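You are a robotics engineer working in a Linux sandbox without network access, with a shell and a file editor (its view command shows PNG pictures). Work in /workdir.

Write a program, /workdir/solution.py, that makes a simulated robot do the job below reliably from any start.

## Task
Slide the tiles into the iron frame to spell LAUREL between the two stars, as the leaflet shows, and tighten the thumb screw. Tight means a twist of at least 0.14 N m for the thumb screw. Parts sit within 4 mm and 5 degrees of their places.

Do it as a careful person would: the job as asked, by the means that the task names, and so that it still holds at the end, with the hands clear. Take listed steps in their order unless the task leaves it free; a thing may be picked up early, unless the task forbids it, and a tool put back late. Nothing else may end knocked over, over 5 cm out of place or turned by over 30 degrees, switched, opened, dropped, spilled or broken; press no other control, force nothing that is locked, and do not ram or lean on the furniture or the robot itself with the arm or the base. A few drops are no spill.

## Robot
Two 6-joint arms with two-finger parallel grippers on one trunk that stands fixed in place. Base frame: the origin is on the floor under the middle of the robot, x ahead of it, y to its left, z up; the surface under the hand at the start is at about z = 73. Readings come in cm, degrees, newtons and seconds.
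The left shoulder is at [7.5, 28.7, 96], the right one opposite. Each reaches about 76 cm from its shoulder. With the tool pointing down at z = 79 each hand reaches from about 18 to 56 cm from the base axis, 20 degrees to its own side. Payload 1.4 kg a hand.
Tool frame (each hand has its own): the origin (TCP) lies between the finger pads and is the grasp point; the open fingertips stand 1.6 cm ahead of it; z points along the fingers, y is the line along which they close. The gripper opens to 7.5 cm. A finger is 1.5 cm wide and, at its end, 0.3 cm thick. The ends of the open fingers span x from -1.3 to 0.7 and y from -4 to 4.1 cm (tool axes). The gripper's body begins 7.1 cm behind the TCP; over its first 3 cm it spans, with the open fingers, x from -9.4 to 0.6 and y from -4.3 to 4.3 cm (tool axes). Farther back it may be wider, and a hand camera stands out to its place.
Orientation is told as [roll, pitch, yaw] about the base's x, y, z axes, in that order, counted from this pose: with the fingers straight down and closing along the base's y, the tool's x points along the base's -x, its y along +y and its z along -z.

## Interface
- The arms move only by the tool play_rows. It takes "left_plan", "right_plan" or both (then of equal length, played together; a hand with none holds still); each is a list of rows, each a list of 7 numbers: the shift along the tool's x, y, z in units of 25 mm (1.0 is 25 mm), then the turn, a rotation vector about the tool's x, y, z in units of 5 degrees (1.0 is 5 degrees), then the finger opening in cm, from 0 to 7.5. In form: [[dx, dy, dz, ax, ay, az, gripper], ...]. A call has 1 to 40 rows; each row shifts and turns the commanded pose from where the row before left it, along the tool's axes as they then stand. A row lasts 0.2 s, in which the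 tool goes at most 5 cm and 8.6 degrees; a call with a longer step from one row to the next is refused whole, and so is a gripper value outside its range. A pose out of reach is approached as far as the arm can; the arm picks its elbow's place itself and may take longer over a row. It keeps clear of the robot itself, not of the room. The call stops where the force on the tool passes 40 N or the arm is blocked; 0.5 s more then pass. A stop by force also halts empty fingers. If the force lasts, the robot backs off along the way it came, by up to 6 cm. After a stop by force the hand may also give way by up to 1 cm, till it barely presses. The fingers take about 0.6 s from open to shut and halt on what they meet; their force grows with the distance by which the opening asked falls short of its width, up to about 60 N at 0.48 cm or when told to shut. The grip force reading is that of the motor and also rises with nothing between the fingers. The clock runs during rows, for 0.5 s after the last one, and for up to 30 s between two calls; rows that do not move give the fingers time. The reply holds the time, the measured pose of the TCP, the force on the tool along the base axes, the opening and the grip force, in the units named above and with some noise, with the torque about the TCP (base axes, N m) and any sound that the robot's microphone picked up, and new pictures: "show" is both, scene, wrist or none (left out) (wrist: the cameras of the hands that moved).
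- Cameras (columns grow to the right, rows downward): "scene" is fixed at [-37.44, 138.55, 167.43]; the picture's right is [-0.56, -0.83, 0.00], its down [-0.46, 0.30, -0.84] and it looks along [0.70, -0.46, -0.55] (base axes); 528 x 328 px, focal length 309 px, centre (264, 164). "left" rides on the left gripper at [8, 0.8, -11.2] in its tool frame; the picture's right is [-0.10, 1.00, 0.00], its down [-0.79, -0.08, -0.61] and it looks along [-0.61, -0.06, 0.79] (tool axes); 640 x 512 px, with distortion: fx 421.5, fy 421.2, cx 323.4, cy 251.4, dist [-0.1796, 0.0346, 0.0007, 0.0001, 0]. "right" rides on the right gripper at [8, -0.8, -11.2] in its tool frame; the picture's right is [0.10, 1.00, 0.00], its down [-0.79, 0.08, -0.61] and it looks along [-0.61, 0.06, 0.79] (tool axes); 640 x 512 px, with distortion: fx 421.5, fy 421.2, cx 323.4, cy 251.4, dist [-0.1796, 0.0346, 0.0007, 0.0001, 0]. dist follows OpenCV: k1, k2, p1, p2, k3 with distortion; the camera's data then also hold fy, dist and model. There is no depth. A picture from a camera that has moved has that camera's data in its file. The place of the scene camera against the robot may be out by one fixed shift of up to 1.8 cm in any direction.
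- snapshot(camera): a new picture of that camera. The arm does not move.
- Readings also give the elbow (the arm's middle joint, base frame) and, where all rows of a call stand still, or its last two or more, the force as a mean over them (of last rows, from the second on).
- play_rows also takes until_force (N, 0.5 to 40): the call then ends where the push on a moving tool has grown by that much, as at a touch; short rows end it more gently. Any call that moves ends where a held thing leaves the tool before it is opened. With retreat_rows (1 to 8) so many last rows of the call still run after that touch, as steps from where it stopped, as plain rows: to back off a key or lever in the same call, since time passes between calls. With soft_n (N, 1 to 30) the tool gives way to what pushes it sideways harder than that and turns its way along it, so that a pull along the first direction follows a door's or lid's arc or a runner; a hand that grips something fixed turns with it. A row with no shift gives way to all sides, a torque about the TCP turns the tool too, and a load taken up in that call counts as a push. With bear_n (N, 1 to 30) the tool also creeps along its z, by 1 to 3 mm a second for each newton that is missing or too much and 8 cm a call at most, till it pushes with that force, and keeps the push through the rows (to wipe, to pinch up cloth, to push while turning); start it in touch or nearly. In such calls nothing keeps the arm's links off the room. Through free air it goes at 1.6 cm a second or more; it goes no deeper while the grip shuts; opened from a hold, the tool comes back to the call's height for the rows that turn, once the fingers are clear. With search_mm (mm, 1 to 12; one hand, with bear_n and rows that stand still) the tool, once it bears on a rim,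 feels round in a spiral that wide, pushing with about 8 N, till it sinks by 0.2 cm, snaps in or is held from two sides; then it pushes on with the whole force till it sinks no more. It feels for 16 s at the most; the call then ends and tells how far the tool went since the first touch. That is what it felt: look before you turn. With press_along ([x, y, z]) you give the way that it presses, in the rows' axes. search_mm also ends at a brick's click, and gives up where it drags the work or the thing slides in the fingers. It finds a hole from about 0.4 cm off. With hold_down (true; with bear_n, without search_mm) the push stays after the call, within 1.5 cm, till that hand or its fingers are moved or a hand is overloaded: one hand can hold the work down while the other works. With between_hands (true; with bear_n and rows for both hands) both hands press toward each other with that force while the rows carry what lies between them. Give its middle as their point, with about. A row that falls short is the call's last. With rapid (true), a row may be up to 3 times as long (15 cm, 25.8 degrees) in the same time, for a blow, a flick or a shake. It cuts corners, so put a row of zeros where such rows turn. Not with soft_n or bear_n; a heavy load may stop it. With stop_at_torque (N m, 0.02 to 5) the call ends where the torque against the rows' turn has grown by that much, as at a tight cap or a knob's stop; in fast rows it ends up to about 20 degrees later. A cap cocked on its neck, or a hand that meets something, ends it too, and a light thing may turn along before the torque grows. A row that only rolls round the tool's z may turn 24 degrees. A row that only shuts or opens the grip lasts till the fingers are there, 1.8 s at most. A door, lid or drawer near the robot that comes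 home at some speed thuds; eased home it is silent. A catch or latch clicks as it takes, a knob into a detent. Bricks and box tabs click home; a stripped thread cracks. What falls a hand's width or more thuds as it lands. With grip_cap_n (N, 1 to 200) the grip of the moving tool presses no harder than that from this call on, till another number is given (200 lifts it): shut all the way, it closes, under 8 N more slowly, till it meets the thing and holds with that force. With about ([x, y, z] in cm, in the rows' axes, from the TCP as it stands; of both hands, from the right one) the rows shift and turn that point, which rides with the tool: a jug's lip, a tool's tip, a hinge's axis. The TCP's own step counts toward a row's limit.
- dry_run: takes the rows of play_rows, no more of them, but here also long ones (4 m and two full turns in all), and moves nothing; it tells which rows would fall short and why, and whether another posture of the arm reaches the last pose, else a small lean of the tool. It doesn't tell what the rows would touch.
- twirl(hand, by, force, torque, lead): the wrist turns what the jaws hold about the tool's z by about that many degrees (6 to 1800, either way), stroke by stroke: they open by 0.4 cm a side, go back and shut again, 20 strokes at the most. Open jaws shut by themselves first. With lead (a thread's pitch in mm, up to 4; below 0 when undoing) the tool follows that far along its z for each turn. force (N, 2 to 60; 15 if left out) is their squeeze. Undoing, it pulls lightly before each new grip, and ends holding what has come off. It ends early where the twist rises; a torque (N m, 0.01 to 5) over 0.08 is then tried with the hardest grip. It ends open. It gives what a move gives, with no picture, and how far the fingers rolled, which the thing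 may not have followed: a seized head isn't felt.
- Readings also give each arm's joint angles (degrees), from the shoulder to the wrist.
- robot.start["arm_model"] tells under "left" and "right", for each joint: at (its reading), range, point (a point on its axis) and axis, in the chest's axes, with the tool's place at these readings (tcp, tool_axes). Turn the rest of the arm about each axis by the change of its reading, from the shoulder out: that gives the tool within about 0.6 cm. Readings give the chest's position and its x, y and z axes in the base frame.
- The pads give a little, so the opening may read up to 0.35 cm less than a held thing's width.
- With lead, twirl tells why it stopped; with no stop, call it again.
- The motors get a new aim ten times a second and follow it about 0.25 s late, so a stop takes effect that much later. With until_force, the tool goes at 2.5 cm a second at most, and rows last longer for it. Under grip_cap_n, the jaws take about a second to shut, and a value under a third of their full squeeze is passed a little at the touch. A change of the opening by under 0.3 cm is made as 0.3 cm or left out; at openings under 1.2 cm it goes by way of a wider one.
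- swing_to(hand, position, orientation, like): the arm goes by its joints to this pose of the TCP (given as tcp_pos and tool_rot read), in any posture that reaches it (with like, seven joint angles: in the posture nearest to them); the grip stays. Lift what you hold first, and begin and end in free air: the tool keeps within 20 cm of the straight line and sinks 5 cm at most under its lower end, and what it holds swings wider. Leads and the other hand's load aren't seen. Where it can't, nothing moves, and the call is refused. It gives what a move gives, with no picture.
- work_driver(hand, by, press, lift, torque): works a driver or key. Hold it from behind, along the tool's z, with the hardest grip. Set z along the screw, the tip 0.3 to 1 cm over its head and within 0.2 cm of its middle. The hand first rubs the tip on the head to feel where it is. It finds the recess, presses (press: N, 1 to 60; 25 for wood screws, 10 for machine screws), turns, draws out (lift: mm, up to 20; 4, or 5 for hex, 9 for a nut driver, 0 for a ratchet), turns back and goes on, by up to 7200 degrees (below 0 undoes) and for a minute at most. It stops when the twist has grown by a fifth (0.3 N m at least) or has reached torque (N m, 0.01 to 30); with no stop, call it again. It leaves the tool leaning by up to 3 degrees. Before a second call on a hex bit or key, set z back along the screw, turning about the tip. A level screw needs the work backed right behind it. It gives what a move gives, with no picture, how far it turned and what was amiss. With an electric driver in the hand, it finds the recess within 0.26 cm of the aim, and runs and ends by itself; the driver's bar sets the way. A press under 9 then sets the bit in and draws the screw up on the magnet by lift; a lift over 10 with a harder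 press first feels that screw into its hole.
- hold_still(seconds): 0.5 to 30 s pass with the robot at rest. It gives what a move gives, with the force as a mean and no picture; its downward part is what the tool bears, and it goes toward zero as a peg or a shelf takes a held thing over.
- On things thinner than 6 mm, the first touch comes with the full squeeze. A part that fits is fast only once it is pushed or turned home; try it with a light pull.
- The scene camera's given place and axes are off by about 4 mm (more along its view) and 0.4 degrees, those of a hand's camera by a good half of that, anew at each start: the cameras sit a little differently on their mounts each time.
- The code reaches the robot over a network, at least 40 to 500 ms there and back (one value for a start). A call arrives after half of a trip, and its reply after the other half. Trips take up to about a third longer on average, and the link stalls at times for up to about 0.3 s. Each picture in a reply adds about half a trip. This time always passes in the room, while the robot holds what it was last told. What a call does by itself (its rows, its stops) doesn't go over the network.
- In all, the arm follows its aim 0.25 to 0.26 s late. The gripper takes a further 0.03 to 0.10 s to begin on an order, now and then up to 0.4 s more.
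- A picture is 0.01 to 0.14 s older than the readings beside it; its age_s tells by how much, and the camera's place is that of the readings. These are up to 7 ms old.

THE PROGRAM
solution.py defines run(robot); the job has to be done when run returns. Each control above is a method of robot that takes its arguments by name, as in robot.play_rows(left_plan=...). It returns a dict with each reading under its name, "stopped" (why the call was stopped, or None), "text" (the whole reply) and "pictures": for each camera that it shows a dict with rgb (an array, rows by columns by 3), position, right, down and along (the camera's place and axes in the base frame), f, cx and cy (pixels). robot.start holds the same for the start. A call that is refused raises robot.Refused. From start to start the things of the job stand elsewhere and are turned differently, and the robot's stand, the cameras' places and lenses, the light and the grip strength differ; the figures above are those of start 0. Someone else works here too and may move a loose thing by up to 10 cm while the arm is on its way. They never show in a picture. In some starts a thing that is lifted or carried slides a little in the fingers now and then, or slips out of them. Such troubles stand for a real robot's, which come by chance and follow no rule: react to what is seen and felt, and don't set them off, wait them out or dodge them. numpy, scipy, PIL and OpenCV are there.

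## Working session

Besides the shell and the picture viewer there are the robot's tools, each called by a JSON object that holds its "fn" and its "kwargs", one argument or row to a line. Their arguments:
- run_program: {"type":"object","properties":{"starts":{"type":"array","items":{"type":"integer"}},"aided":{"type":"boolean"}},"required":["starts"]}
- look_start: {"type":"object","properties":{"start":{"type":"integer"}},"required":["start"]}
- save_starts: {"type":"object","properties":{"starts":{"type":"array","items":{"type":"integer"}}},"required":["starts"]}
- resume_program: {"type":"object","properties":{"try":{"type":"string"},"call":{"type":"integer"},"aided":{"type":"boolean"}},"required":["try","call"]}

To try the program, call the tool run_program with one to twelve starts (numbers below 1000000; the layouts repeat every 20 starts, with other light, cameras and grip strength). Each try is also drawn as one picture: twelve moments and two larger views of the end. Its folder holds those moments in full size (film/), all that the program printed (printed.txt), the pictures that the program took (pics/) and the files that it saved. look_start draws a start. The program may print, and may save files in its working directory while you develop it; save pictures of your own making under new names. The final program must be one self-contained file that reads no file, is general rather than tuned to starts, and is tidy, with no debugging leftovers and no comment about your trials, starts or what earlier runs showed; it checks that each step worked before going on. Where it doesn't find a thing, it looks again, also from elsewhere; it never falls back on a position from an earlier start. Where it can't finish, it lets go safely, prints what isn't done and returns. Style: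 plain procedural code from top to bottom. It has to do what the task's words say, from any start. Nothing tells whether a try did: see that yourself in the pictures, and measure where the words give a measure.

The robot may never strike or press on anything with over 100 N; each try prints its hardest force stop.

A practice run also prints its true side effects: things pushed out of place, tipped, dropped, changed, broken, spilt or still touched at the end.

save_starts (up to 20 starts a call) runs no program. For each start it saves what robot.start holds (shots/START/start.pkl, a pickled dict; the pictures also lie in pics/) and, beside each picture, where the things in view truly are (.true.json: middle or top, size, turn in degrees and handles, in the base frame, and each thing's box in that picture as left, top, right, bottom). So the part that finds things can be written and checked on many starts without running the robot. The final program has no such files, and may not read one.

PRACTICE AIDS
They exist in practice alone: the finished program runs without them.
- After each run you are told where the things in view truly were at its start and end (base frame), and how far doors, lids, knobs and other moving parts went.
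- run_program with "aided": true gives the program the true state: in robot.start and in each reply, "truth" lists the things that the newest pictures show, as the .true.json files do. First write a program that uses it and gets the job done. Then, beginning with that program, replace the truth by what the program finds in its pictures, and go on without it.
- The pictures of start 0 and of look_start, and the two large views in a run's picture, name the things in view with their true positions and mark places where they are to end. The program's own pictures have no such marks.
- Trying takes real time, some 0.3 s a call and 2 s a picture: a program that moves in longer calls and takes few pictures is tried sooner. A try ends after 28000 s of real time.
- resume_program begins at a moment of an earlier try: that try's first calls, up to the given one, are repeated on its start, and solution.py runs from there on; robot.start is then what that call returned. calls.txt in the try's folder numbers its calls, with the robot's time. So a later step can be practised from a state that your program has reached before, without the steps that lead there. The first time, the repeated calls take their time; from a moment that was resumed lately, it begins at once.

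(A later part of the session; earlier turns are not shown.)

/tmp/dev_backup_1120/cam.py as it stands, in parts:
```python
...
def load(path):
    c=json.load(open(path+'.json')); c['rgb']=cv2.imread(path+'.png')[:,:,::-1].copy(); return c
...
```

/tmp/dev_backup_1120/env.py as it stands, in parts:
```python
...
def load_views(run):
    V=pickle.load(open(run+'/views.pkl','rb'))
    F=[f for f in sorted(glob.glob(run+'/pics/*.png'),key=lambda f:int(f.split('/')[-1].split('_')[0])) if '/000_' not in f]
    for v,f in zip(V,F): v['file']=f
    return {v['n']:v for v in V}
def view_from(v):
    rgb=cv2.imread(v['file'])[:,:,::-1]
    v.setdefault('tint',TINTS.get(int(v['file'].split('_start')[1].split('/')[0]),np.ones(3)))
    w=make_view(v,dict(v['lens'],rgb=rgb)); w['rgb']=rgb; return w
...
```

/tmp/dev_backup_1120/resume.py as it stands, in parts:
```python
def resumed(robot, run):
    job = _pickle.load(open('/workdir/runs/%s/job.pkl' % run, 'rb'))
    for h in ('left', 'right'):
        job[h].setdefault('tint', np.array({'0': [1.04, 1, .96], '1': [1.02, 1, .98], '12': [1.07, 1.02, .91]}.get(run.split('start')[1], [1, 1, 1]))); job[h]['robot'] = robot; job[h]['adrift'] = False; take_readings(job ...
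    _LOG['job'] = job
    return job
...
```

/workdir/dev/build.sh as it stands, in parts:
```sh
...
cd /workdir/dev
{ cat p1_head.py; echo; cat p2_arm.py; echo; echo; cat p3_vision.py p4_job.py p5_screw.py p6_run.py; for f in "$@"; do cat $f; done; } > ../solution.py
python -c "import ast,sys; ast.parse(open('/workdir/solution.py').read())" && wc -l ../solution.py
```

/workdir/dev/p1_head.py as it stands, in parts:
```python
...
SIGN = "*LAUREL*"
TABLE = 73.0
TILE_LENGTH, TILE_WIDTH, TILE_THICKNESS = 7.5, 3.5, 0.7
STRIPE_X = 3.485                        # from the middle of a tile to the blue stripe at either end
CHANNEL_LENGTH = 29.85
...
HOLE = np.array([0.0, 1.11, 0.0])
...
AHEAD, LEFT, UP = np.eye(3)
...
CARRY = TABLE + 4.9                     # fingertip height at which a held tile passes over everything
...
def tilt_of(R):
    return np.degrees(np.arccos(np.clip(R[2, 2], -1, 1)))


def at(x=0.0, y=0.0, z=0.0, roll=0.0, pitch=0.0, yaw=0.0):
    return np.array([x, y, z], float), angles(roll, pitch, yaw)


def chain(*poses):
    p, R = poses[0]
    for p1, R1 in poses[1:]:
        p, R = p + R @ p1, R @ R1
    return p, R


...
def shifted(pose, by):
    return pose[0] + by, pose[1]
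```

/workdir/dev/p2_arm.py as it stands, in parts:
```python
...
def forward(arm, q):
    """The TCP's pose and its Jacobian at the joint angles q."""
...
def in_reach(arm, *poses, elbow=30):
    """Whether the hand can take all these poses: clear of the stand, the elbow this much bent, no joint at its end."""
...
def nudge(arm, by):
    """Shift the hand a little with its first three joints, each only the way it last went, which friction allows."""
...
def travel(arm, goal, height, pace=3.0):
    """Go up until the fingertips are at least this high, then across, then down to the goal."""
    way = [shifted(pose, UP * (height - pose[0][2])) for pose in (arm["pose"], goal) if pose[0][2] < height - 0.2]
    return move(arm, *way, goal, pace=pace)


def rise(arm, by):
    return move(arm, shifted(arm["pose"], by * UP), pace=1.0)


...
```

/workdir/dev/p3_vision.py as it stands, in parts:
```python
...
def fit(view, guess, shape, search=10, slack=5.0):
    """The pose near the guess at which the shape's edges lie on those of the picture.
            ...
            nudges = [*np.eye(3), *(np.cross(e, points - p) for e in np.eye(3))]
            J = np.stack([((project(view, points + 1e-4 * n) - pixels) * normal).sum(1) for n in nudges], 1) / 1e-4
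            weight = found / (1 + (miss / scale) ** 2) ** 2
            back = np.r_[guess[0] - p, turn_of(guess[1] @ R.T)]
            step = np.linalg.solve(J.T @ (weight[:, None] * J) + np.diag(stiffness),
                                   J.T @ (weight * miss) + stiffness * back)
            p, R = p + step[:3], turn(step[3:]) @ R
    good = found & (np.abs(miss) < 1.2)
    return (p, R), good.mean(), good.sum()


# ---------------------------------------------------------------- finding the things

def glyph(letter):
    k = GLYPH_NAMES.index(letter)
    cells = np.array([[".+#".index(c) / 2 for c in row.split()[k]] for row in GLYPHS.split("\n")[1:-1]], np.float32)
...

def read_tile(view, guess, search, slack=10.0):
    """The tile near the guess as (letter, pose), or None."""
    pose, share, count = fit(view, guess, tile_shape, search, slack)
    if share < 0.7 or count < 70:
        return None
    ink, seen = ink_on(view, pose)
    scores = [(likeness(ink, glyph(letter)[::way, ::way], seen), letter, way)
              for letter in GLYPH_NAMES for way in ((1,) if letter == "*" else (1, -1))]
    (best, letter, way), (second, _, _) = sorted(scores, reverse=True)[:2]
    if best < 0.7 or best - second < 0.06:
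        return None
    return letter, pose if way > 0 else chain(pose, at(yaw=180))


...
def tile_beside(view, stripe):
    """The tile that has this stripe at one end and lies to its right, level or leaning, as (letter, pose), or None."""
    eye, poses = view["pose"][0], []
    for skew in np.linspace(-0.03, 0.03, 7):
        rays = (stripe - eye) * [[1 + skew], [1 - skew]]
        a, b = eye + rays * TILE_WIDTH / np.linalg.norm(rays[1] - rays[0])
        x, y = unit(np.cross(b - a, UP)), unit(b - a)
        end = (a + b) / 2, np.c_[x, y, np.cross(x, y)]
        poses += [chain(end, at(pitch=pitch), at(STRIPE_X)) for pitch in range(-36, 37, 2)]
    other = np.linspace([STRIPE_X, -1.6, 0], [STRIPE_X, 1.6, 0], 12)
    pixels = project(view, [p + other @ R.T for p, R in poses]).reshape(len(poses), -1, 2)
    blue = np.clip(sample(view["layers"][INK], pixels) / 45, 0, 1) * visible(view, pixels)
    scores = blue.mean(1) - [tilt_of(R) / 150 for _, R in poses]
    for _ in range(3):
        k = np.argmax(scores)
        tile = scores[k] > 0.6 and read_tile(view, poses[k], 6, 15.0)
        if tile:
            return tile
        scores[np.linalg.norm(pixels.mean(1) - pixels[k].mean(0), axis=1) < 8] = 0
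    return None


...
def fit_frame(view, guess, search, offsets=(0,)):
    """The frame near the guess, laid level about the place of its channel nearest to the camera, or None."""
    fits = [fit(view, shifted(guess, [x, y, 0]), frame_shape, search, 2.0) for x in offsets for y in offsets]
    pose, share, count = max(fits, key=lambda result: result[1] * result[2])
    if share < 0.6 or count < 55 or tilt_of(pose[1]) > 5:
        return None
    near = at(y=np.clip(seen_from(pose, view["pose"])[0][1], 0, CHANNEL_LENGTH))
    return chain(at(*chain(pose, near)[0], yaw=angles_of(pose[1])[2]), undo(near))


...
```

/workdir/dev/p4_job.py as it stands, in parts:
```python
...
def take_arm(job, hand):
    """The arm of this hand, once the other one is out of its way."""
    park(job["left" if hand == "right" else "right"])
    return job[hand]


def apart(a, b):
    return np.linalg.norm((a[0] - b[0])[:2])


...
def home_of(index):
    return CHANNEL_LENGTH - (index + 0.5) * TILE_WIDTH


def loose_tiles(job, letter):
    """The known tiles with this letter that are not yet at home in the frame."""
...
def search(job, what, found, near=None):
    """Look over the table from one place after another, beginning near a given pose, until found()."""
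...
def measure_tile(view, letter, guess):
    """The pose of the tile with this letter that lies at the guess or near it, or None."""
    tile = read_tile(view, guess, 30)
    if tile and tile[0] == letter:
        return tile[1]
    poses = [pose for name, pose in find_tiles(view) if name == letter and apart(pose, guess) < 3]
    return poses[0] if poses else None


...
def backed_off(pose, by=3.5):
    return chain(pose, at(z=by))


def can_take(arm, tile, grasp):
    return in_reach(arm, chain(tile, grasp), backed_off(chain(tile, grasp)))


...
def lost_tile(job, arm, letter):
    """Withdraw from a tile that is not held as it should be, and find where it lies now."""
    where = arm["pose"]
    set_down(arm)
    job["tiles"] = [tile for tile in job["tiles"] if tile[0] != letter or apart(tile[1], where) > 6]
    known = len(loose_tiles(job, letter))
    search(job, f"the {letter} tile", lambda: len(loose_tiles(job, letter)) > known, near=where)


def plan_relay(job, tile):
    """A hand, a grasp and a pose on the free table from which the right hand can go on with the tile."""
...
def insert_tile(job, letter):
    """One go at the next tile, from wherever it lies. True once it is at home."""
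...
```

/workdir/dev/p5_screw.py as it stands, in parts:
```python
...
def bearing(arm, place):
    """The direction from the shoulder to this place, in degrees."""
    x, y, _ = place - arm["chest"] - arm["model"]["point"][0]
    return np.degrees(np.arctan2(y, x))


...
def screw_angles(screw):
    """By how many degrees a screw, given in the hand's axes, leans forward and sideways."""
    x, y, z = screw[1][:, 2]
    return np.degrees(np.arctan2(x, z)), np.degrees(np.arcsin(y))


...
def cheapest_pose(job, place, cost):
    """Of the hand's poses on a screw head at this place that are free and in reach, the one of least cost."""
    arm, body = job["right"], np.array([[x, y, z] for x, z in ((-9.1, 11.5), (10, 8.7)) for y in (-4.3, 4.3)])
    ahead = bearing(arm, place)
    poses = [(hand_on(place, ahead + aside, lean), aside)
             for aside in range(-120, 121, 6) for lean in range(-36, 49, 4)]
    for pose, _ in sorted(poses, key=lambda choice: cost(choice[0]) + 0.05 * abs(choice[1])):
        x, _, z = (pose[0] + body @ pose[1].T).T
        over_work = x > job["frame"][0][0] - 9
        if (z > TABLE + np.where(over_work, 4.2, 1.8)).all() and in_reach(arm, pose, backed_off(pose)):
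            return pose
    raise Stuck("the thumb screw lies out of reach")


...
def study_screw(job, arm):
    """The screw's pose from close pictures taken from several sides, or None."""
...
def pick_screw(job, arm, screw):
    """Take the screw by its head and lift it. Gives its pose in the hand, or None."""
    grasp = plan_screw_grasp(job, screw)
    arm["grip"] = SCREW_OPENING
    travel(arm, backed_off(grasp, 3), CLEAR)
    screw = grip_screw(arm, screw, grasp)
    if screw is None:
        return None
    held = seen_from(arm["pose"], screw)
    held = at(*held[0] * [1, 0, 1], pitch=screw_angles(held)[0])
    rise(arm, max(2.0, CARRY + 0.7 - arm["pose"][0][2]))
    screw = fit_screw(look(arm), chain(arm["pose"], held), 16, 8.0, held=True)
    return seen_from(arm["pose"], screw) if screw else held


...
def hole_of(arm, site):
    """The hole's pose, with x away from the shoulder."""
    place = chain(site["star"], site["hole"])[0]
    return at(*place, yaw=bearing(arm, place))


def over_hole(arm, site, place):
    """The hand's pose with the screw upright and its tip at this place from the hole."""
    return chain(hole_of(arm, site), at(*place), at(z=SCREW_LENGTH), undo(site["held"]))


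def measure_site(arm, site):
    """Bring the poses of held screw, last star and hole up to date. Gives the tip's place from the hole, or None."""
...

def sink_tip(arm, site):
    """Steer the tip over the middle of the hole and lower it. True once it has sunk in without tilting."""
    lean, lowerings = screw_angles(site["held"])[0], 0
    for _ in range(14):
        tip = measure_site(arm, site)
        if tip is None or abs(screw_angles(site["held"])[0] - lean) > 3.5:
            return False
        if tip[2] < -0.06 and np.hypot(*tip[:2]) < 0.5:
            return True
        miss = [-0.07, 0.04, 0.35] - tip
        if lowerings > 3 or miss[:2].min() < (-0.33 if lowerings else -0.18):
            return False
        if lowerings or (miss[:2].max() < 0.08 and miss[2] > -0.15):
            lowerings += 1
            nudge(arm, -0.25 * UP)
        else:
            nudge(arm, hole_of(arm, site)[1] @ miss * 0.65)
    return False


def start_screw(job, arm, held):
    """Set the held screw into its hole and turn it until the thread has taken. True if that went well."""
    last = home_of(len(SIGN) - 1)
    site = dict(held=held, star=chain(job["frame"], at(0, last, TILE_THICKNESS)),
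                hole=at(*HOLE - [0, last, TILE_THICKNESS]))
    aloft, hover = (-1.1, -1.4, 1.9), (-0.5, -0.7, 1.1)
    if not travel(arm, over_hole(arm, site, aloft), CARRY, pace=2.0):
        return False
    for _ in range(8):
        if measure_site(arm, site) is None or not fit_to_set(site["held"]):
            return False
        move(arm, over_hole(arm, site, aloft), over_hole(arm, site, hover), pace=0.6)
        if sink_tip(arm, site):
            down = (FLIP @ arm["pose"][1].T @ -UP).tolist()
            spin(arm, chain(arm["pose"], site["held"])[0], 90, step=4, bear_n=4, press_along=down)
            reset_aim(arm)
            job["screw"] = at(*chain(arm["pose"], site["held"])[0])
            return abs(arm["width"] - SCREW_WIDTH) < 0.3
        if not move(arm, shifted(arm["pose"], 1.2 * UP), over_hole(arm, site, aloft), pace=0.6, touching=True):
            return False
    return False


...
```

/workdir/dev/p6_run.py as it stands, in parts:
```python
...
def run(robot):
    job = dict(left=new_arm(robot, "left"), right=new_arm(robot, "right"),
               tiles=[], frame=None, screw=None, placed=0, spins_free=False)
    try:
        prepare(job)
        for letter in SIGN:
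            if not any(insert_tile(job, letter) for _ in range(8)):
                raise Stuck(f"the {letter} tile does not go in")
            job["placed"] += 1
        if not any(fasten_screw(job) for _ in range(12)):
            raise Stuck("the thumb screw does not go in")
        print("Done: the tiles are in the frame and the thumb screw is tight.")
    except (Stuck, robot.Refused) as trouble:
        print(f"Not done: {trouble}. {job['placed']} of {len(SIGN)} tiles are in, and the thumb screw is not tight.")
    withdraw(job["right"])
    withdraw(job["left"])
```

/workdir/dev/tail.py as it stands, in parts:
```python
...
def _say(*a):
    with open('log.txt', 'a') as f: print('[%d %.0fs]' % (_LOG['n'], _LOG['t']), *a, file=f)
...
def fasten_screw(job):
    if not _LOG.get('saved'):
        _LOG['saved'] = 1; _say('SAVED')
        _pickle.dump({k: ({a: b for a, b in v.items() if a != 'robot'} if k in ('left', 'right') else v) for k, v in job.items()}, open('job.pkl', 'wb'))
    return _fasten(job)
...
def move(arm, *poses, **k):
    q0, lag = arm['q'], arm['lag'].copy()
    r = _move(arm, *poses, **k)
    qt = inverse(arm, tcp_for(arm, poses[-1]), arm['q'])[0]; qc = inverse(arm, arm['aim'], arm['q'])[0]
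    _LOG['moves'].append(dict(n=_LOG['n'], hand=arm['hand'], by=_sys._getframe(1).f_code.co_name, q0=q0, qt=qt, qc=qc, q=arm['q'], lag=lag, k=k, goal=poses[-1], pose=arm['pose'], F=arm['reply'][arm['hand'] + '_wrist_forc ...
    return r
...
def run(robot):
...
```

View /tmp/m.png

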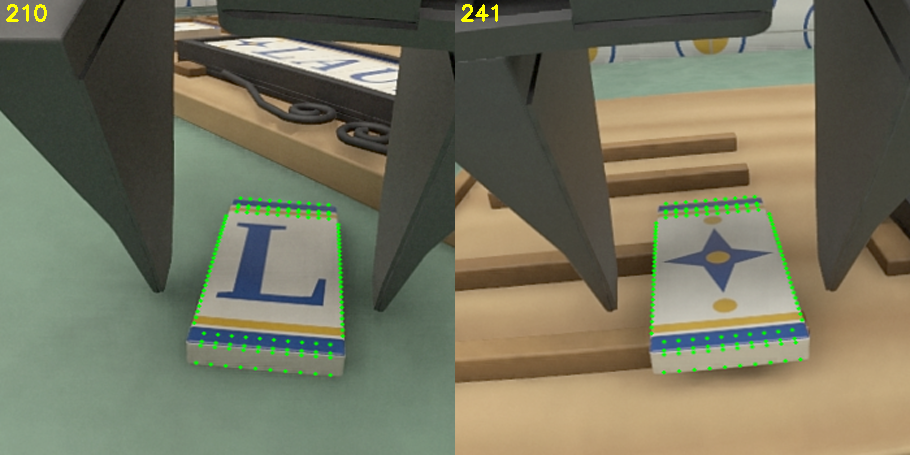

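```bash
cd /workdir/dev && python - <<'EOF'
s = open('p3_vision.py').read()
s = s.replace('''    return (p, R), good.mean(), good.sum()

''', '''    return (p, R), good.mean(), good.sum()


def best_fit(view, guesses, shape, search, slack):
    return max((fit(view, guess, shape, search, slack) for guess in guesses), key=lambda result: result[1] * result[2])

''')
s = s.replace('''def read_tile(view, guess, search, slack=10.0):
    """The tile near the guess as (letter, pose), or None."""
    pose, share, count = fit(view, guess, tile_shape, search, slack)
''', '''def read_tile(view, guesses, search, slack):
    """The tile near the guesses as (letter, pose), or None."""
    pose, share, count = best_fit(view, guesses, tile_shape, search, slack)
''')
s = s.replace("read_tile(view, poses[k], 6, 15.0)", "read_tile(view, [poses[k]], 6, 15.0)")
s = s.replace('''    fits = [fit(view, shifted(guess, [x, y, 0]), frame_shape, search, 2.0) for x in offsets for y in offsets]
    pose, share, count = max(fits, key=lambda result: result[1] * result[2])
''', '''    guesses = [shifted(guess, [x, y, 0]) for x in offsets for y in offsets]
    pose, share, count = best_fit(view, guesses, frame_shape, search, 2.0)
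''')
open('p3_vision.py', 'w').write(s)

s = open('p4_job.py').read()
s = s.replace('''    tile = read_tile(view, guess, 30)
''', '''    tile = read_tile(view, [chain(guess, at(pitch=pitch)) for pitch in (0, -4, 4)], 30, 10.0)
''')
s = s.replace('''def can_take(arm, tile, grasp):
    return in_reach(arm, chain(tile, grasp), backed_off(chain(tile, grasp)))
''', '''def body_corners(pose):
    """The low corners of the camera and the gripper's body."""
    return pose[0] + np.array([[x, y, z] for x, z in ((-9.1, 11.5), (10, 8.7)) for y in (-4.3, 4.3)]) @ pose[1].T


def can_take(arm, tile, grasp):
    pose = chain(tile, grasp)
    return body_corners(pose)[:, 2].min() > WORK_TOP and in_reach(arm, pose, backed_off(pose))
''')
s = s.replace('''    """Withdraw from a tile that is not held as it should be, and find where it lies now."""
''', '''    """Withdraw from a tile that is not held as it should be, find where it lies now, and make it the next one."""
''')
s = s.replace('''    search(job, f"the {letter} tile", lambda: len(loose_tiles(job, letter)) > known, near=where)
''', '''    search(job, f"the {letter} tile", lambda: len(loose_tiles(job, letter)) > known, near=where)
    found = min(loose_tiles(job, letter), key=lambda pose: apart(pose, where))
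    job["tiles"] = [tile for tile in job["tiles"] if tile[0] != letter] + [(letter, found)]
''')
open('p4_job.py', 'w').write(s)

s = open('p1_head.py').read()
s = s.replace('''TABLE = 73.0
''', '''TABLE = 73.0
WORK_TOP = TABLE + 4.2                  # nothing on the work board stands higher
''')
open('p1_head.py', 'w').write(s)

s = open('p5_screw.py').read()
s = s.replace('''    arm, body = job["right"], np.array([[x, y, z] for x, z in ((-9.1, 11.5), (10, 8.7)) for y in (-4.3, 4.3)])
    ahead = bearing(arm, place)
''', '''    arm = job["right"]
    ahead = bearing(arm, place)
''')
s = s.replace('''        x, _, z = (pose[0] + body @ pose[1].T).T
''', '''        x, _, z = body_corners(pose).T
''')
s = s.replace("(z > TABLE + np.where(over_work, 4.2, 1.8)).all()", "(z > np.where(over_work, WORK_TOP, TABLE + 1.8)).all()")
s = s.replace('''    rise(arm, max(2.0, CARRY + 0.7 - arm["pose"][0][2]))
    screw =''', '''    rise(arm, max(2.0, CARRY + 0.7 - arm["pose"][0][2]))
    if arm["width"] < 1:
        return None
    screw =''')
a = s.index('def sink_tip('); b = s.index('def start_screw(')
s = s[:a] + '''def sink_tip(arm, site):
    """Steer the tip onto the slant on which the shoulder alone lowers it into the hole, and lower it.

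    True once it has sunk in without tilting.
    """
    axes, lean, lowerings = hole_of(arm, site)[1], screw_angles(site["held"])[0], 0
    slant = axes.T @ forward(arm, arm["q"])[1][:3, 1]
    slant /= slant[2]
    for _ in range(14):
        tip = measure_site(arm, site)
        if tip is None or abs(screw_angles(site["held"])[0] - lean) > 3.5:
            return False
        if tip[2] < -0.06 and np.hypot(*tip[:2]) < 0.5:
            return True
        miss = [-0.03, 0.1, 0] + slant * tip[2] - tip
        if lowerings > 3 or miss.min() < -0.25:
            return False
        if miss.max() < (0.2 if lowerings else 0.09):
            lowerings += tip[2] < 0.5
            nudge(arm, axes @ slant * -0.25)
        else:
            nudge(arm, axes @ (miss + slant * (0.45 - tip[2])) * 0.65)
    return False


''' + s[b:]
s = s.replace("aloft, hover = (-1.1, -1.4, 1.9), (-0.5, -0.7, 1.1)", "aloft, hover = (-1.0, -1.4, 1.9), (-0.3, -0.7, 1.1)")
open('p5_screw.py', 'w').write(s)

s = open('p6_run.py').read()
s = s.replace("insert_tile(job, letter) for _ in range(8)", "insert_tile(job, letter) for _ in range(14)").replace("fasten_screw(job) for _ in range(12)", "fasten_screw(job) for _ in range(24)")
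open('p6_run.py', 'w').write(s)
EOF
cat > /tmp/t2.py <<'EOF'
exec(open('/workdir/dev/env.py').read())
from multiprocessing import Pool
def work(run):
    V=load_views(run); out=[]
    for n,v in V.items():
        if v['by'] not in ('hover_over','pick_tile','seat_tile','push_home'): continue
        f=next((f for f in v['fits'] if f[0]=='tile_shape' and f[2]==30),None)
        if not f or f[4][1]>0.88: continue
        w=view_from(v); r=best_fit(w,[chain(f[1],at(pitch=p)) for p in (0,-4,4)],tile_shape,30,10.)
        out.append((run[-11:],n,v['by'],round(f[4][1],2),int(f[4][2]),round(r[1],2),int(r[2]),round(tilt_of(f[4][0][1]),1),round(tilt_of(r[0][1]),1)))
    return out
cv2.setNumThreads(1)
R=sum(Pool(2).map(work,sorted(glob.glob('/workdir/runs/035_*'))),[])
print(len(R), 'changed', sum(r[5]-r[3]>0.04 for r in R))
for r in R:
    if r[5]-r[3]>0.04: print(*r)
EOF
python /tmp/t2.py; grep -H SAVED ../runs/035_start{43,61,65,67}/log.txt
cat > /tmp/x.py <<'EOF'
def experiment(robot):
    for d in sorted(__import__('glob').glob('/workdir/runs/035_*')):
        c = _pickle.load(open(d + '/calls.pkl', 'rb'))
        if any(abs(x[3]['t'] - robot.start['t']) < 0.3 and np.allclose(x[3].get('right_tcp_pos', 0), robot.start['right_tcp_pos'], atol=0.1) for x in c): break
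    _say('from', d)
    job = resumed(robot, d.split('/')[-1])
    arm = take_arm(job, "right")
    screw = None
    while screw is None:
        search(job, "the thumb screw", lambda: job["screw"], near=job["right"]["pose"])
        screw = study_screw(job, arm); job['screw'] = None
    held = pick_screw(job, arm, screw)
    last = home_of(len(SIGN) - 1)
    site = dict(held=held, star=chain(job["frame"], at(0, last, TILE_THICKNESS)), hole=at(*HOLE - [0, last, TILE_THICKNESS]))
    aloft, hover = (-1.0, -1.4, 1.9), (-0.3, -0.7, 1.1)
    if not travel(arm, over_hole(arm, site, aloft), CARRY, pace=2.0): return
    for _ in range(10):
        if measure_site(arm, site) is None or screw_angles(site['held'])[0] < 18: return
        move(arm, over_hole(arm, site, aloft), over_hole(arm, site, hover), pace=0.6)
        sink_tip(arm, site)
        if not move(arm, shifted(arm["pose"], 1.2 * UP), over_hole(arm, site, aloft), pace=0.6, touching=True): return
EOF
./build.sh tail.py resume.py /tmp/x.py
```

```text
145 changed 38
035_start43 123 hover_over 0.64 83 0.97 126 1.0 0.4
035_start43 208 hover_over 0.75 97 0.97 126 3.7 0.4
035_start43 210 pick_tile 0.77 100 0.96 125 4.2 0.5
035_start43 239 hover_over 0.8 104 0.95 123 4.0 0.1
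035_start43 241 pick_tile 0.69 90 0.96 125 3.6 0.1
035_start61 251 hover_over 0.72 94 0.98 127 4.0 0.3
035_start61 253 pick_tile 0.75 97 0.98 127 3.9 0.3
035_start62 26 hover_over 0.57 74 0.7 91 4.5 11.3
035_start62 78 push_home 0.58 69 0.91 112 2.7 1.2
035_start62 193 push_home 0.62 80 0.89 96 2.7 2.2
035_start62 218 hover_over 0.58 75 0.66 86 7.0 10.5
035_start62 233 push_home 0.62 80 0.86 94 1.7 2.0
035_start62 249 hover_over 0.59 77 0.77 100 3.8 10.9
035_start62 256 pick_tile 0.83 77 0.87 81 2.5 2.5
035_start65 74 push_home 0.87 98 0.91 103 0.5 0.5
035_start65 112 hover_over 0.68 88 0.94 122 5.6 0.4
035_start65 255 hover_over 0.27 33 0.32 36 28.3 30.2
035_start65 266 seat_tile 0.87 82 0.91 86 6.1 6.1
035_start67 60 push_home 0.85 104 0.89 109 1.9 1.8
035_start67 255 hover_over 0.72 93 0.98 128 2.3 1.2
035_start67 257 pick_tile 0.7 91 0.95 123 2.3 0.9
035_start67 315 hover_over 0.87 113 0.92 119 0.2 0.2
035_start67 322 pick_tile 0.83 78 0.89 84 0.5 0.6
035_start69 37 hover_over 0.75 98 0.95 124 3.1 0.8
035_start69 283 hover_over 0.74 96 0.96 125 3.4 0.2
035_start69 288 pick_tile 0.62 57 0.99 92 2.8 1.0
035_start70 94 push_home 0.83 94 0.88 98 0.8 0.8
035_start70 147 hover_over 0.67 87 0.97 124 5.9 2.0
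035_start70 162 push_home 0.83 94 0.87 98 1.2 1.2
035_start70 206 push_home 0.63 82 0.9 99 2.2 1.7
035_start70 227 push_home 0.62 81 0.83 91 1.8 1.7
035_start70 249 hover_over 0.65 84 0.95 124 6.3 2.1
035_start70 294 pick_tile 0.81 76 0.89 84 0.7 0.7
035_start71 50 push_home 0.8 104 0.92 119 3.0 1.1
035_start74 26 hover_over 0.68 88 0.76 99 6.3 2.6
035_start74 125 hover_over 0.65 85 0.94 122 6.1 0.4
035_start74 204 hover_over 0.51 66 0.97 126 3.4 0.6
035_start74 237 hover_over 0.71 92 0.92 120 6.4 0.5
../runs/035_start43/log.txt:[282 528s] SAVED
../runs/035_start61/log.txt:[283 512s] SAVED
../runs/035_start65/log.txt:[275 588s] SAVED
../runs/035_start67/log.txt:[335 737s] SAVED
1516 ../solution.py
```

```bash
cd /workdir && ls dev runs | tail -60 && wc -l solution.py dev/p*.py && cat /tmp/x.py && cat dev/build.sh
```

```text
003_start0
004_start0
004_start1
004_start12
005_start0
006_start0
007_start0
007_start1
008_start0
009_start0
010_start0
011_start1
012_start0
012_start1
013_start0
014_start0
014_start1
014_start12
015_start0
016_start12
017_start12
018_start12
019_start12
020_start12
021_start12
022_start12
023_start12
024_start12
025_start12
026_start12
027_start12
028_start0
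029_start12
030_start12
031_start0
032_start22
032_start27
032_start29
032_start35
033_start1
034_start41
034_start43
034_start44
034_start48
034_start52
034_start53
034_start56
034_start58
035_start43
035_start60
035_start61
035_start62
035_start65
035_start66
035_start67
035_start69
035_start70
035_start71
035_start74
035_start75
  1516 solution.py
   118 dev/p1_head.py
   185 dev/p2_arm.py
   436 dev/p3_vision.py
   350 dev/p4_job.py
   259 dev/p5_screw.py
    36 dev/p6_run.py
     6 dev/pics.py
  2906 total
def experiment(robot):
    for d in sorted(__import__('glob').glob('/workdir/runs/035_*')):
        c = _pickle.load(open(d + '/calls.pkl', 'rb'))
        if any(abs(x[3]['t'] - robot.start['t']) < 0.3 and np.allclose(x[3].get('right_tcp_pos', 0), robot.start['right_tcp_pos'], atol=0.1) for x in c): break
    _say('from', d)
    job = resumed(robot, d.split('/')[-1])
    arm = take_arm(job, "right")
    screw = None
    while screw is None:
        search(job, "the thumb screw", lambda: job["screw"], near=job["right"]["pose"])
        screw = study_screw(job, arm); job['screw'] = None
    held = pick_screw(job, arm, screw)
    last = home_of(len(SIGN) - 1)
    site = dict(held=held, star=chain(job["frame"], at(0, last, TILE_THICKNESS)), hole=at(*HOLE - [0, last, TILE_THICKNESS]))
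    aloft, hover = (-1.0, -1.4, 1.9), (-0.3, -0.7, 1.1)
    if not travel(arm, over_hole(arm, site, aloft), CARRY, pace=2.0): return
    for _ in range(10):
        if measure_site(arm, site) is None or screw_angles(site['held'])[0] < 18: return
        move(arm, over_hole(arm, site, aloft), over_hole(arm, site, hover), pace=0.6)
        sink_tip(arm, site)
        if not move(arm, shifted(arm["pose"], 1.2 * UP), over_hole(arm, site, aloft), pace=0.6, touching=True): return
#!/bin/bash
# build.sh [extra files]  -> solution.py
cd /workdir/dev
{ cat p1_head.py; echo; cat p2_arm.py; echo; echo; cat p3_vision.py p4_job.py p5_screw.py p6_run.py; for f in "$@"; do cat $f; done; } > ../solution.py
python -c "import ast,sys; ast.parse(open('/workdir/solution.py').read())" && wc -l ../solution.py
```

```bash
cd /workdir && cat dev/p1_head.py dev/p2_arm.py
```

```text
"""Slide the tiles of the house sign into the iron frame and tighten the thumb screw.

Lengths are in cm. A pose is (place, axes) in the base frame. The readings are some degrees off,
so each close move is steered by the hand camera, which sees fingers and work in one picture.

Own axes of the things:
  hand   origin between the lowest corners of the fingertips, z up the fingers, x away from the camera
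  tile   origin in the middle of its face, z out of the face, x toward the top of the letter
  frame  origin on its floor in the middle of the open end, z up, y along the channel
  screw  origin in the middle of its head, z away from its tip
"""
import cv2
import numpy as np
from scipy.spatial.transform import Rotation

SIGN = "*LAUREL*"
TABLE = 73.0
WORK_TOP = TABLE + 4.2                  # nothing on the work board stands higher
TILE_LENGTH, TILE_WIDTH, TILE_THICKNESS = 7.5, 3.5, 0.7
STRIPE_X = 3.485                        # from the middle of a tile to the blue stripe at either end
CHANNEL_LENGTH = 29.85
BAY_LENGTH = 5.4                        # the part of the channel that has no lips
HOLE = np.array([0.0, 1.11, 0.0])
SCREW_RIMS = (((1.15, 2.4), (1.335, 2.2), (1.335, 1.28)),  # head, collar and thread as (radius, height)
              ((0.55, 1.28), (0.55, 0.5)), ((0.28, 0.5), (0.28, 0.0)))
SCREW_LENGTH, SCREW_WIDTH = 1.75, 2.67  # from its tip to the middle of its head, and across the head
SCREW_TURNS = 7                         # more than it takes to bring it home
SCREW_REST = 51                         # its tilt when it lies on rim and tip
SCREW_POSES = [(tilt, yaw, bonus)       # the bonus favours those in which it needs nothing to lean on
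               for tilt, step, bonus in ((0, 360, 0.2), (25, 24, 0), (SCREW_REST, 15, 0.1), (70, 18, 0),
                                         (90, 15, 0.1), (120, 18, 0), (150, 30, 0), (180, 360, 0.1))
               for yaw in range(0, 360, step)]

GLYPH_NAMES = "*LAURE"
GLYPHS = """
............ .+++++...... .....++..... .++++...+++. .++++++..... .+++++++++..
............ .+###++..... ....+##+.... ++###+..+#+. .+######+... ++########+.
.....++..... ..###....... ....+##+.... .+##+....++. .+##+.+##+.. ..###....++.
.....++..... ..###....... ....+###.... .+##+....++. .+##+..##+.. ..###....++.
....+##+.... ..###....... ...+++##+... .+##+....++. .+##+..+#+.. ..###.......
....+##+.... ..###....... ...+++##+... .+##+....++. .+##+..+#+.. ..###...+...
..++#++#++.. ..###....... ...++.##+... .+##+....++. .+##+.+##+.. ..###+++#...
+####..####+ ..###....... ..++..+##... .+##+....++. .+###+##+... ..#######...
..++#++#++.. ..###....... ..+#+++##+.. .+##+....++. .+##+###.... ..###+.+#...
....+##+.... ..###....... ..+#+++##+.. .+##+....++. .+##++##+... ..###...+...
....+##+.... ..###.....++ ..++...+##.. .+##+....++. .+##+.+##... ..###.....+.
.....++..... ..###.....++ .++....+##+. ..##+...+#.. .+##+.+##+.. ..###.....++
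.....++..... .+###....+#+ .++....+##+. ..+##+++#+.. .+##+..+##.. ..###+...+#+
............ ++#########. +##+...+###+ ...+####+... +###++.+##+. ++#########+
............ .++++++++++. .++....++++. .....++..... .++++...+++. .++++++++++.
"""

AHEAD, LEFT, UP = np.eye(3)
JOINTS = [0, 1, 3, 4, 5, 6]             # the third of the seven readings is no joint
FLIP = np.diag([-1.0, 1.0, -1.0])       # hand axes in tool axes
FINGERTIP = np.array([0.55, 0.0, 1.6])  # hand origin in the tool frame
PIVOT = np.array([8.0, 0.0, -11.2])     # the point of the tool frame that the readings place best
STAND_FRONT, STAND_TOP = 19.4, 89.0     # a hand camera has to stay ahead of this x or above this z
WIDE = 7.5
CLEAR = TABLE + 7                       # empty fingers pass over everything at this height
CARRY = TABLE + 4.9                     # fingertip height at which a held tile passes over everything
TILE_SQUEEZE, SCREW_SQUEEZE = 30, 50
NOSE_DOWN = 6                           # degrees by which a tile's far end leads into the channel
PUSH_OPENING, SCREW_OPENING = TILE_WIDTH + 0.9, SCREW_WIDTH + 1.8
SCREW_LEAN = 36                         # with the fingers at this angle to the screw, the camera sees its tip
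TWIST, FIRM_TWIST = 0.17, 0.3           # N m on top of the wrist's friction: tight with a margin, and no more needed
RED, BLUE, INK, BRASS = range(4)        # layers of a view


# ---------------------------------------------------------------- poses

def unit(v):
    return v / np.linalg.norm(v, axis=-1, keepdims=True)


def turn(vector):
    return cv2.Rodrigues(np.asarray(vector, float))[0]


def turn_of(R):
    return Rotation.from_matrix(R).as_rotvec()


def angles(roll=0.0, pitch=0.0, yaw=0.0):
    return Rotation.from_euler("xyz", [roll, pitch, yaw], degrees=True).as_matrix()


def angles_of(R):
    return Rotation.from_matrix(R).as_euler("xyz", degrees=True)


def tilt_of(R):
    return np.degrees(np.arccos(np.clip(R[2, 2], -1, 1)))


def at(x=0.0, y=0.0, z=0.0, roll=0.0, pitch=0.0, yaw=0.0):
    return np.array([x, y, z], float), angles(roll, pitch, yaw)


def chain(*poses):
    p, R = poses[0]
    for p1, R1 in poses[1:]:
        p, R = p + R @ p1, R @ R1
    return p, R


def undo(pose):
    return -pose[1].T @ pose[0], pose[1].T


def seen_from(origin, pose):
    return chain(undo(origin), pose)


def shifted(pose, by):
    return pose[0] + by, pose[1]


# ---------------------------------------------------------------- arms

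def new_arm(robot, hand):
    start, model = robot.start, robot.start["arm_model"][hand]
    limits = np.array(model["range"])[JOINTS]
    arm = dict(robot=robot, hand=hand, side=1 if hand == "left" else -1, model=model,
               low=limits[:, 0] + 0.5, high=limits[:, 1] - 0.5,
               chest=np.array(start["chest position"]),
               tool=Rotation.from_matrix(np.array(model["tool_axes"]).T).as_matrix(),
               lag=np.outer([-1, 1], [0.2, 0.9, 0.4, 0.3, 0.25, 0.25]),  # degrees, going down and up
               bend=np.eye(3), levelled=False, tint=np.ones(3), grip=WIDE)
    take_readings(arm, start)
    picture = start["pictures"][hand]
    axes = Rotation.from_matrix(np.array([picture[k] for k in ("right", "down", "along")]).T)
    arm["mount"] = seen_from(arm["pose"], (np.array(picture["position"]), axes.as_matrix()))
    reset_aim(arm)
    return arm


def forward(arm, q):
    """The TCP's pose and its Jacobian at the joint angles q."""
    model, R, origin = arm["model"], np.eye(3), arm["chest"]
    axes, points = [], []
    for angle, j in zip(q, JOINTS):
        axis, point = unit(np.array(model["axis"][j])), np.array(model["point"][j])
        axes.append(R @ axis)
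        points.append(R @ point + origin)
        step = turn(axis * np.radians(angle - model["at"][j]))
        origin, R = R @ (point - step @ point) + origin, R @ step
    p, axes = R @ model["tcp"] + origin, np.array(axes)
    return (p, R @ arm["tool"]), np.vstack([np.cross(axes, p - np.array(points)).T, 20 * axes.T])


def inverse(arm, tcp, q):
    """The joint angles nearest to q that give this TCP pose, and by how much they miss it."""
    for _ in range(40):
        (p, R), J = forward(arm, q)
        miss = np.r_[tcp[0] - p, 20 * turn_of(tcp[1] @ R.T)]
        if np.linalg.norm(miss) < 0.003:
            break
        step = np.degrees(np.linalg.solve(J.T @ J + 0.2 * np.eye(6), J.T @ miss))
        q = np.clip(q + step * min(1, 20 / np.abs(step).max()), arm["low"], arm["high"])
    return q, np.linalg.norm(miss)


def tcp_for(arm, pose):
    """The reading at which the hand truly has this pose."""
    true_axes = pose[1] @ FLIP
    axes = arm["bend"].T @ true_axes
    return pose[0] + true_axes @ (PIVOT - FINGERTIP) - axes @ PIVOT, axes


def in_reach(arm, *poses, elbow=30):
    """Whether the hand can take all these poses: clear of the stand, the elbow this much bent, no joint at its end."""
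    for pose in poses:
        camera = chain(pose, arm["mount"])[0]
        if pose[0][0] < STAND_FRONT + 4 or (camera[0] < STAND_FRONT and camera[2] < STAND_TOP):
            return False
        q, miss = inverse(arm, tcp_for(arm, pose), np.array([0.0, 45, 70, 45, 90, 0]))
        if miss > 0.05 or q[2] < elbow or min((q - arm["low"]).min(), (arm["high"] - q).min()) < 4:
            return False
    return True


def take_readings(arm, reply):
    hand = arm["hand"]
    p, R = arm["tcp"] = np.array(reply[hand + "_tcp_pos"]), angles(*reply[hand + "_tool_rot"]) @ FLIP
    true_axes = arm["bend"] @ R
    arm["pose"] = p + R @ PIVOT + true_axes @ (FINGERTIP - PIVOT), true_axes @ FLIP
    arm["q"] = inverse(arm, (p, R), np.array(reply[hand + "_joint angles"])[JOINTS])[0]
    arm["width"], arm["reply"] = reply[hand + "_width"], reply


def reset_aim(arm):
    """Make the commanded pose known again by commanding the one that the arm has."""
    hand, reply = arm["hand"], arm["reply"]
    arm["aim"] = arm["tcp"]
    try:
        take_readings(arm, arm["robot"].swing_to(hand=hand, position=reply[hand + "_tcp_pos"],
                                                 orientation=reply[hand + "_tool_rot"],
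                                                 like=reply[hand + "_joint angles"]))
        arm["adrift"] = False
    except arm["robot"].Refused:
        arm["adrift"] = True


def play(arm, rows, **options):
    """Play rows of any number. True if they ran to their end."""
    for first in range(0, len(rows), 40):
        plan = [[float(v) for v in row] for row in rows[first:first + 40]]
        take_readings(arm, arm["robot"].play_rows(**{arm["hand"] + "_plan": plan}, **options))
        stopped = arm["reply"]["stopped"]
        if stopped or "out of reach" in arm["reply"]["text"]:
            reset_aim(arm)
            return not stopped and first + 40 >= len(rows)
    if arm["adrift"]:
        reset_aim(arm)
    return True


def move(arm, *poses, pace=2.5, touching=False, **options):
    """Take the hand through the poses on straight lines, at up to pace cm a row.

    Friction keeps each joint behind its command, so the command leads it by that lag,
    which is learnt from the moves in free air. True if the move was not stopped.
    """
    q = reached = start = arm["q"]
    way, rows = np.zeros(6), []
    corners = [np.r_[p, angles_of(R)] for p, R in (arm["pose"], *poses)]
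    for a, b in zip(corners, corners[1:]):
        count = 1 + int(np.ceil(1.5 * max(np.linalg.norm((b - a)[:3]) / pace, np.linalg.norm((b - a)[3:]) / 6)))
        for share in (1 - np.cos(np.pi * np.arange(1, count + 1) / count)) / 2:
            q = inverse(arm, tcp_for(arm, at(*(a + share * (b - a)))), q)[0]
            moves = np.abs(q - reached) > 0.04
            way, reached = np.where(moves, np.sign(q - reached), way), np.where(moves, q, reached)
            led = np.clip(q + arm["lag"].mean(0) + way * np.diff(arm["lag"], axis=0)[0] / 2, arm["low"], arm["high"])
            rows += rows_to(arm, forward(arm, led)[0])
    aim, arm["way"] = arm["aim"], way
    done = play(arm, rows, **options)
    if arm["aim"] is aim and not touching:
        for j in np.flatnonzero(way * (arm["q"] - start) > 0.3):
            k = int(way[j] > 0)
            arm["lag"][k, j] += 0.25 * np.clip(led[j] - arm["q"][j] - arm["lag"][k, j], -0.6, 0.6)
    return done


def nudge(arm, by):
    """Shift the hand a little with its first three joints, each only the way it last went, which friction allows."""
    step = np.degrees(np.linalg.solve(forward(arm, arm["q"])[1][:3, :3], by))
    q = inverse(arm, arm["aim"], arm["q"])[0]
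    q[:3] += step * (step * arm["way"][:3] > 0)
    q[3:] = (arm["q"] + arm["lag"].mean(0))[3:]
    return play(arm, rows_to(arm, forward(arm, q)[0]))


def spin(arm, point, by, step=6, **options):
    """Turn the hand clockwise about the vertical through this point."""
    count, down = int(np.ceil(abs(by) / step)), FLIP @ arm["pose"][1].T @ -UP
    about = FINGERTIP + FLIP @ arm["pose"][1].T @ (point - arm["pose"][0])
    arm["aim"] = chain(arm["aim"], (about, turn(down * np.radians(by))), at(*-about))
    return play(arm, [[0, 0, 0, *(down * by / count / 5), arm["grip"]]] * count, about=about.tolist(), **options)


def rows_to(arm, tcp):
    """The rows, mostly one, that take the commanded pose to tcp."""
    shift, R = seen_from(arm["aim"], tcp)
    swing = turn_of(R)
    count = 1 + int(max(np.linalg.norm(shift) / 4.8, np.degrees(np.linalg.norm(swing)) / 8.4))
    arm["aim"] = tcp
    return [[*(turn(swing * k / count).T @ shift / count / 2.5), *(np.degrees(swing) / count / 5), arm["grip"]]
            for k in range(count)]


def set_grip(arm, opening, **options):
    arm["grip"] = opening
    play(arm, [[0] * 6 + [opening]] * 3, **options)


def travel(arm, goal, height, pace=3.0):
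    """Go up until the fingertips are at least this high, then across, then down to the goal."""
    way = [shifted(pose, UP * (height - pose[0][2])) for pose in (arm["pose"], goal) if pose[0][2] < height - 0.2]
    return move(arm, *way, goal, pace=pace)


def rise(arm, by):
    return move(arm, shifted(arm["pose"], by * UP), pace=1.0)


def let_go(arm):
    """Open the fingers a little and lift them clear."""
    set_grip(arm, min(WIDE, max(arm["width"] + 1, SCREW_OPENING)))
    rise(arm, 2.5)


def set_down(arm):
    """Lower whatever the hand holds until it rests, and let go."""
    if arm["grip"] == 0 and arm["width"] > 1:
        move(arm, shifted(arm["pose"], UP * (TABLE - arm["pose"][0][2])), pace=0.5, touching=True, until_force=8)
    let_go(arm)


def park(arm):
    home = at(24, 28 * arm["side"], TABLE + 17)
    if np.linalg.norm(arm["pose"][0] - home[0]) > 3:
        travel(arm, home, CLEAR, pace=4)
```

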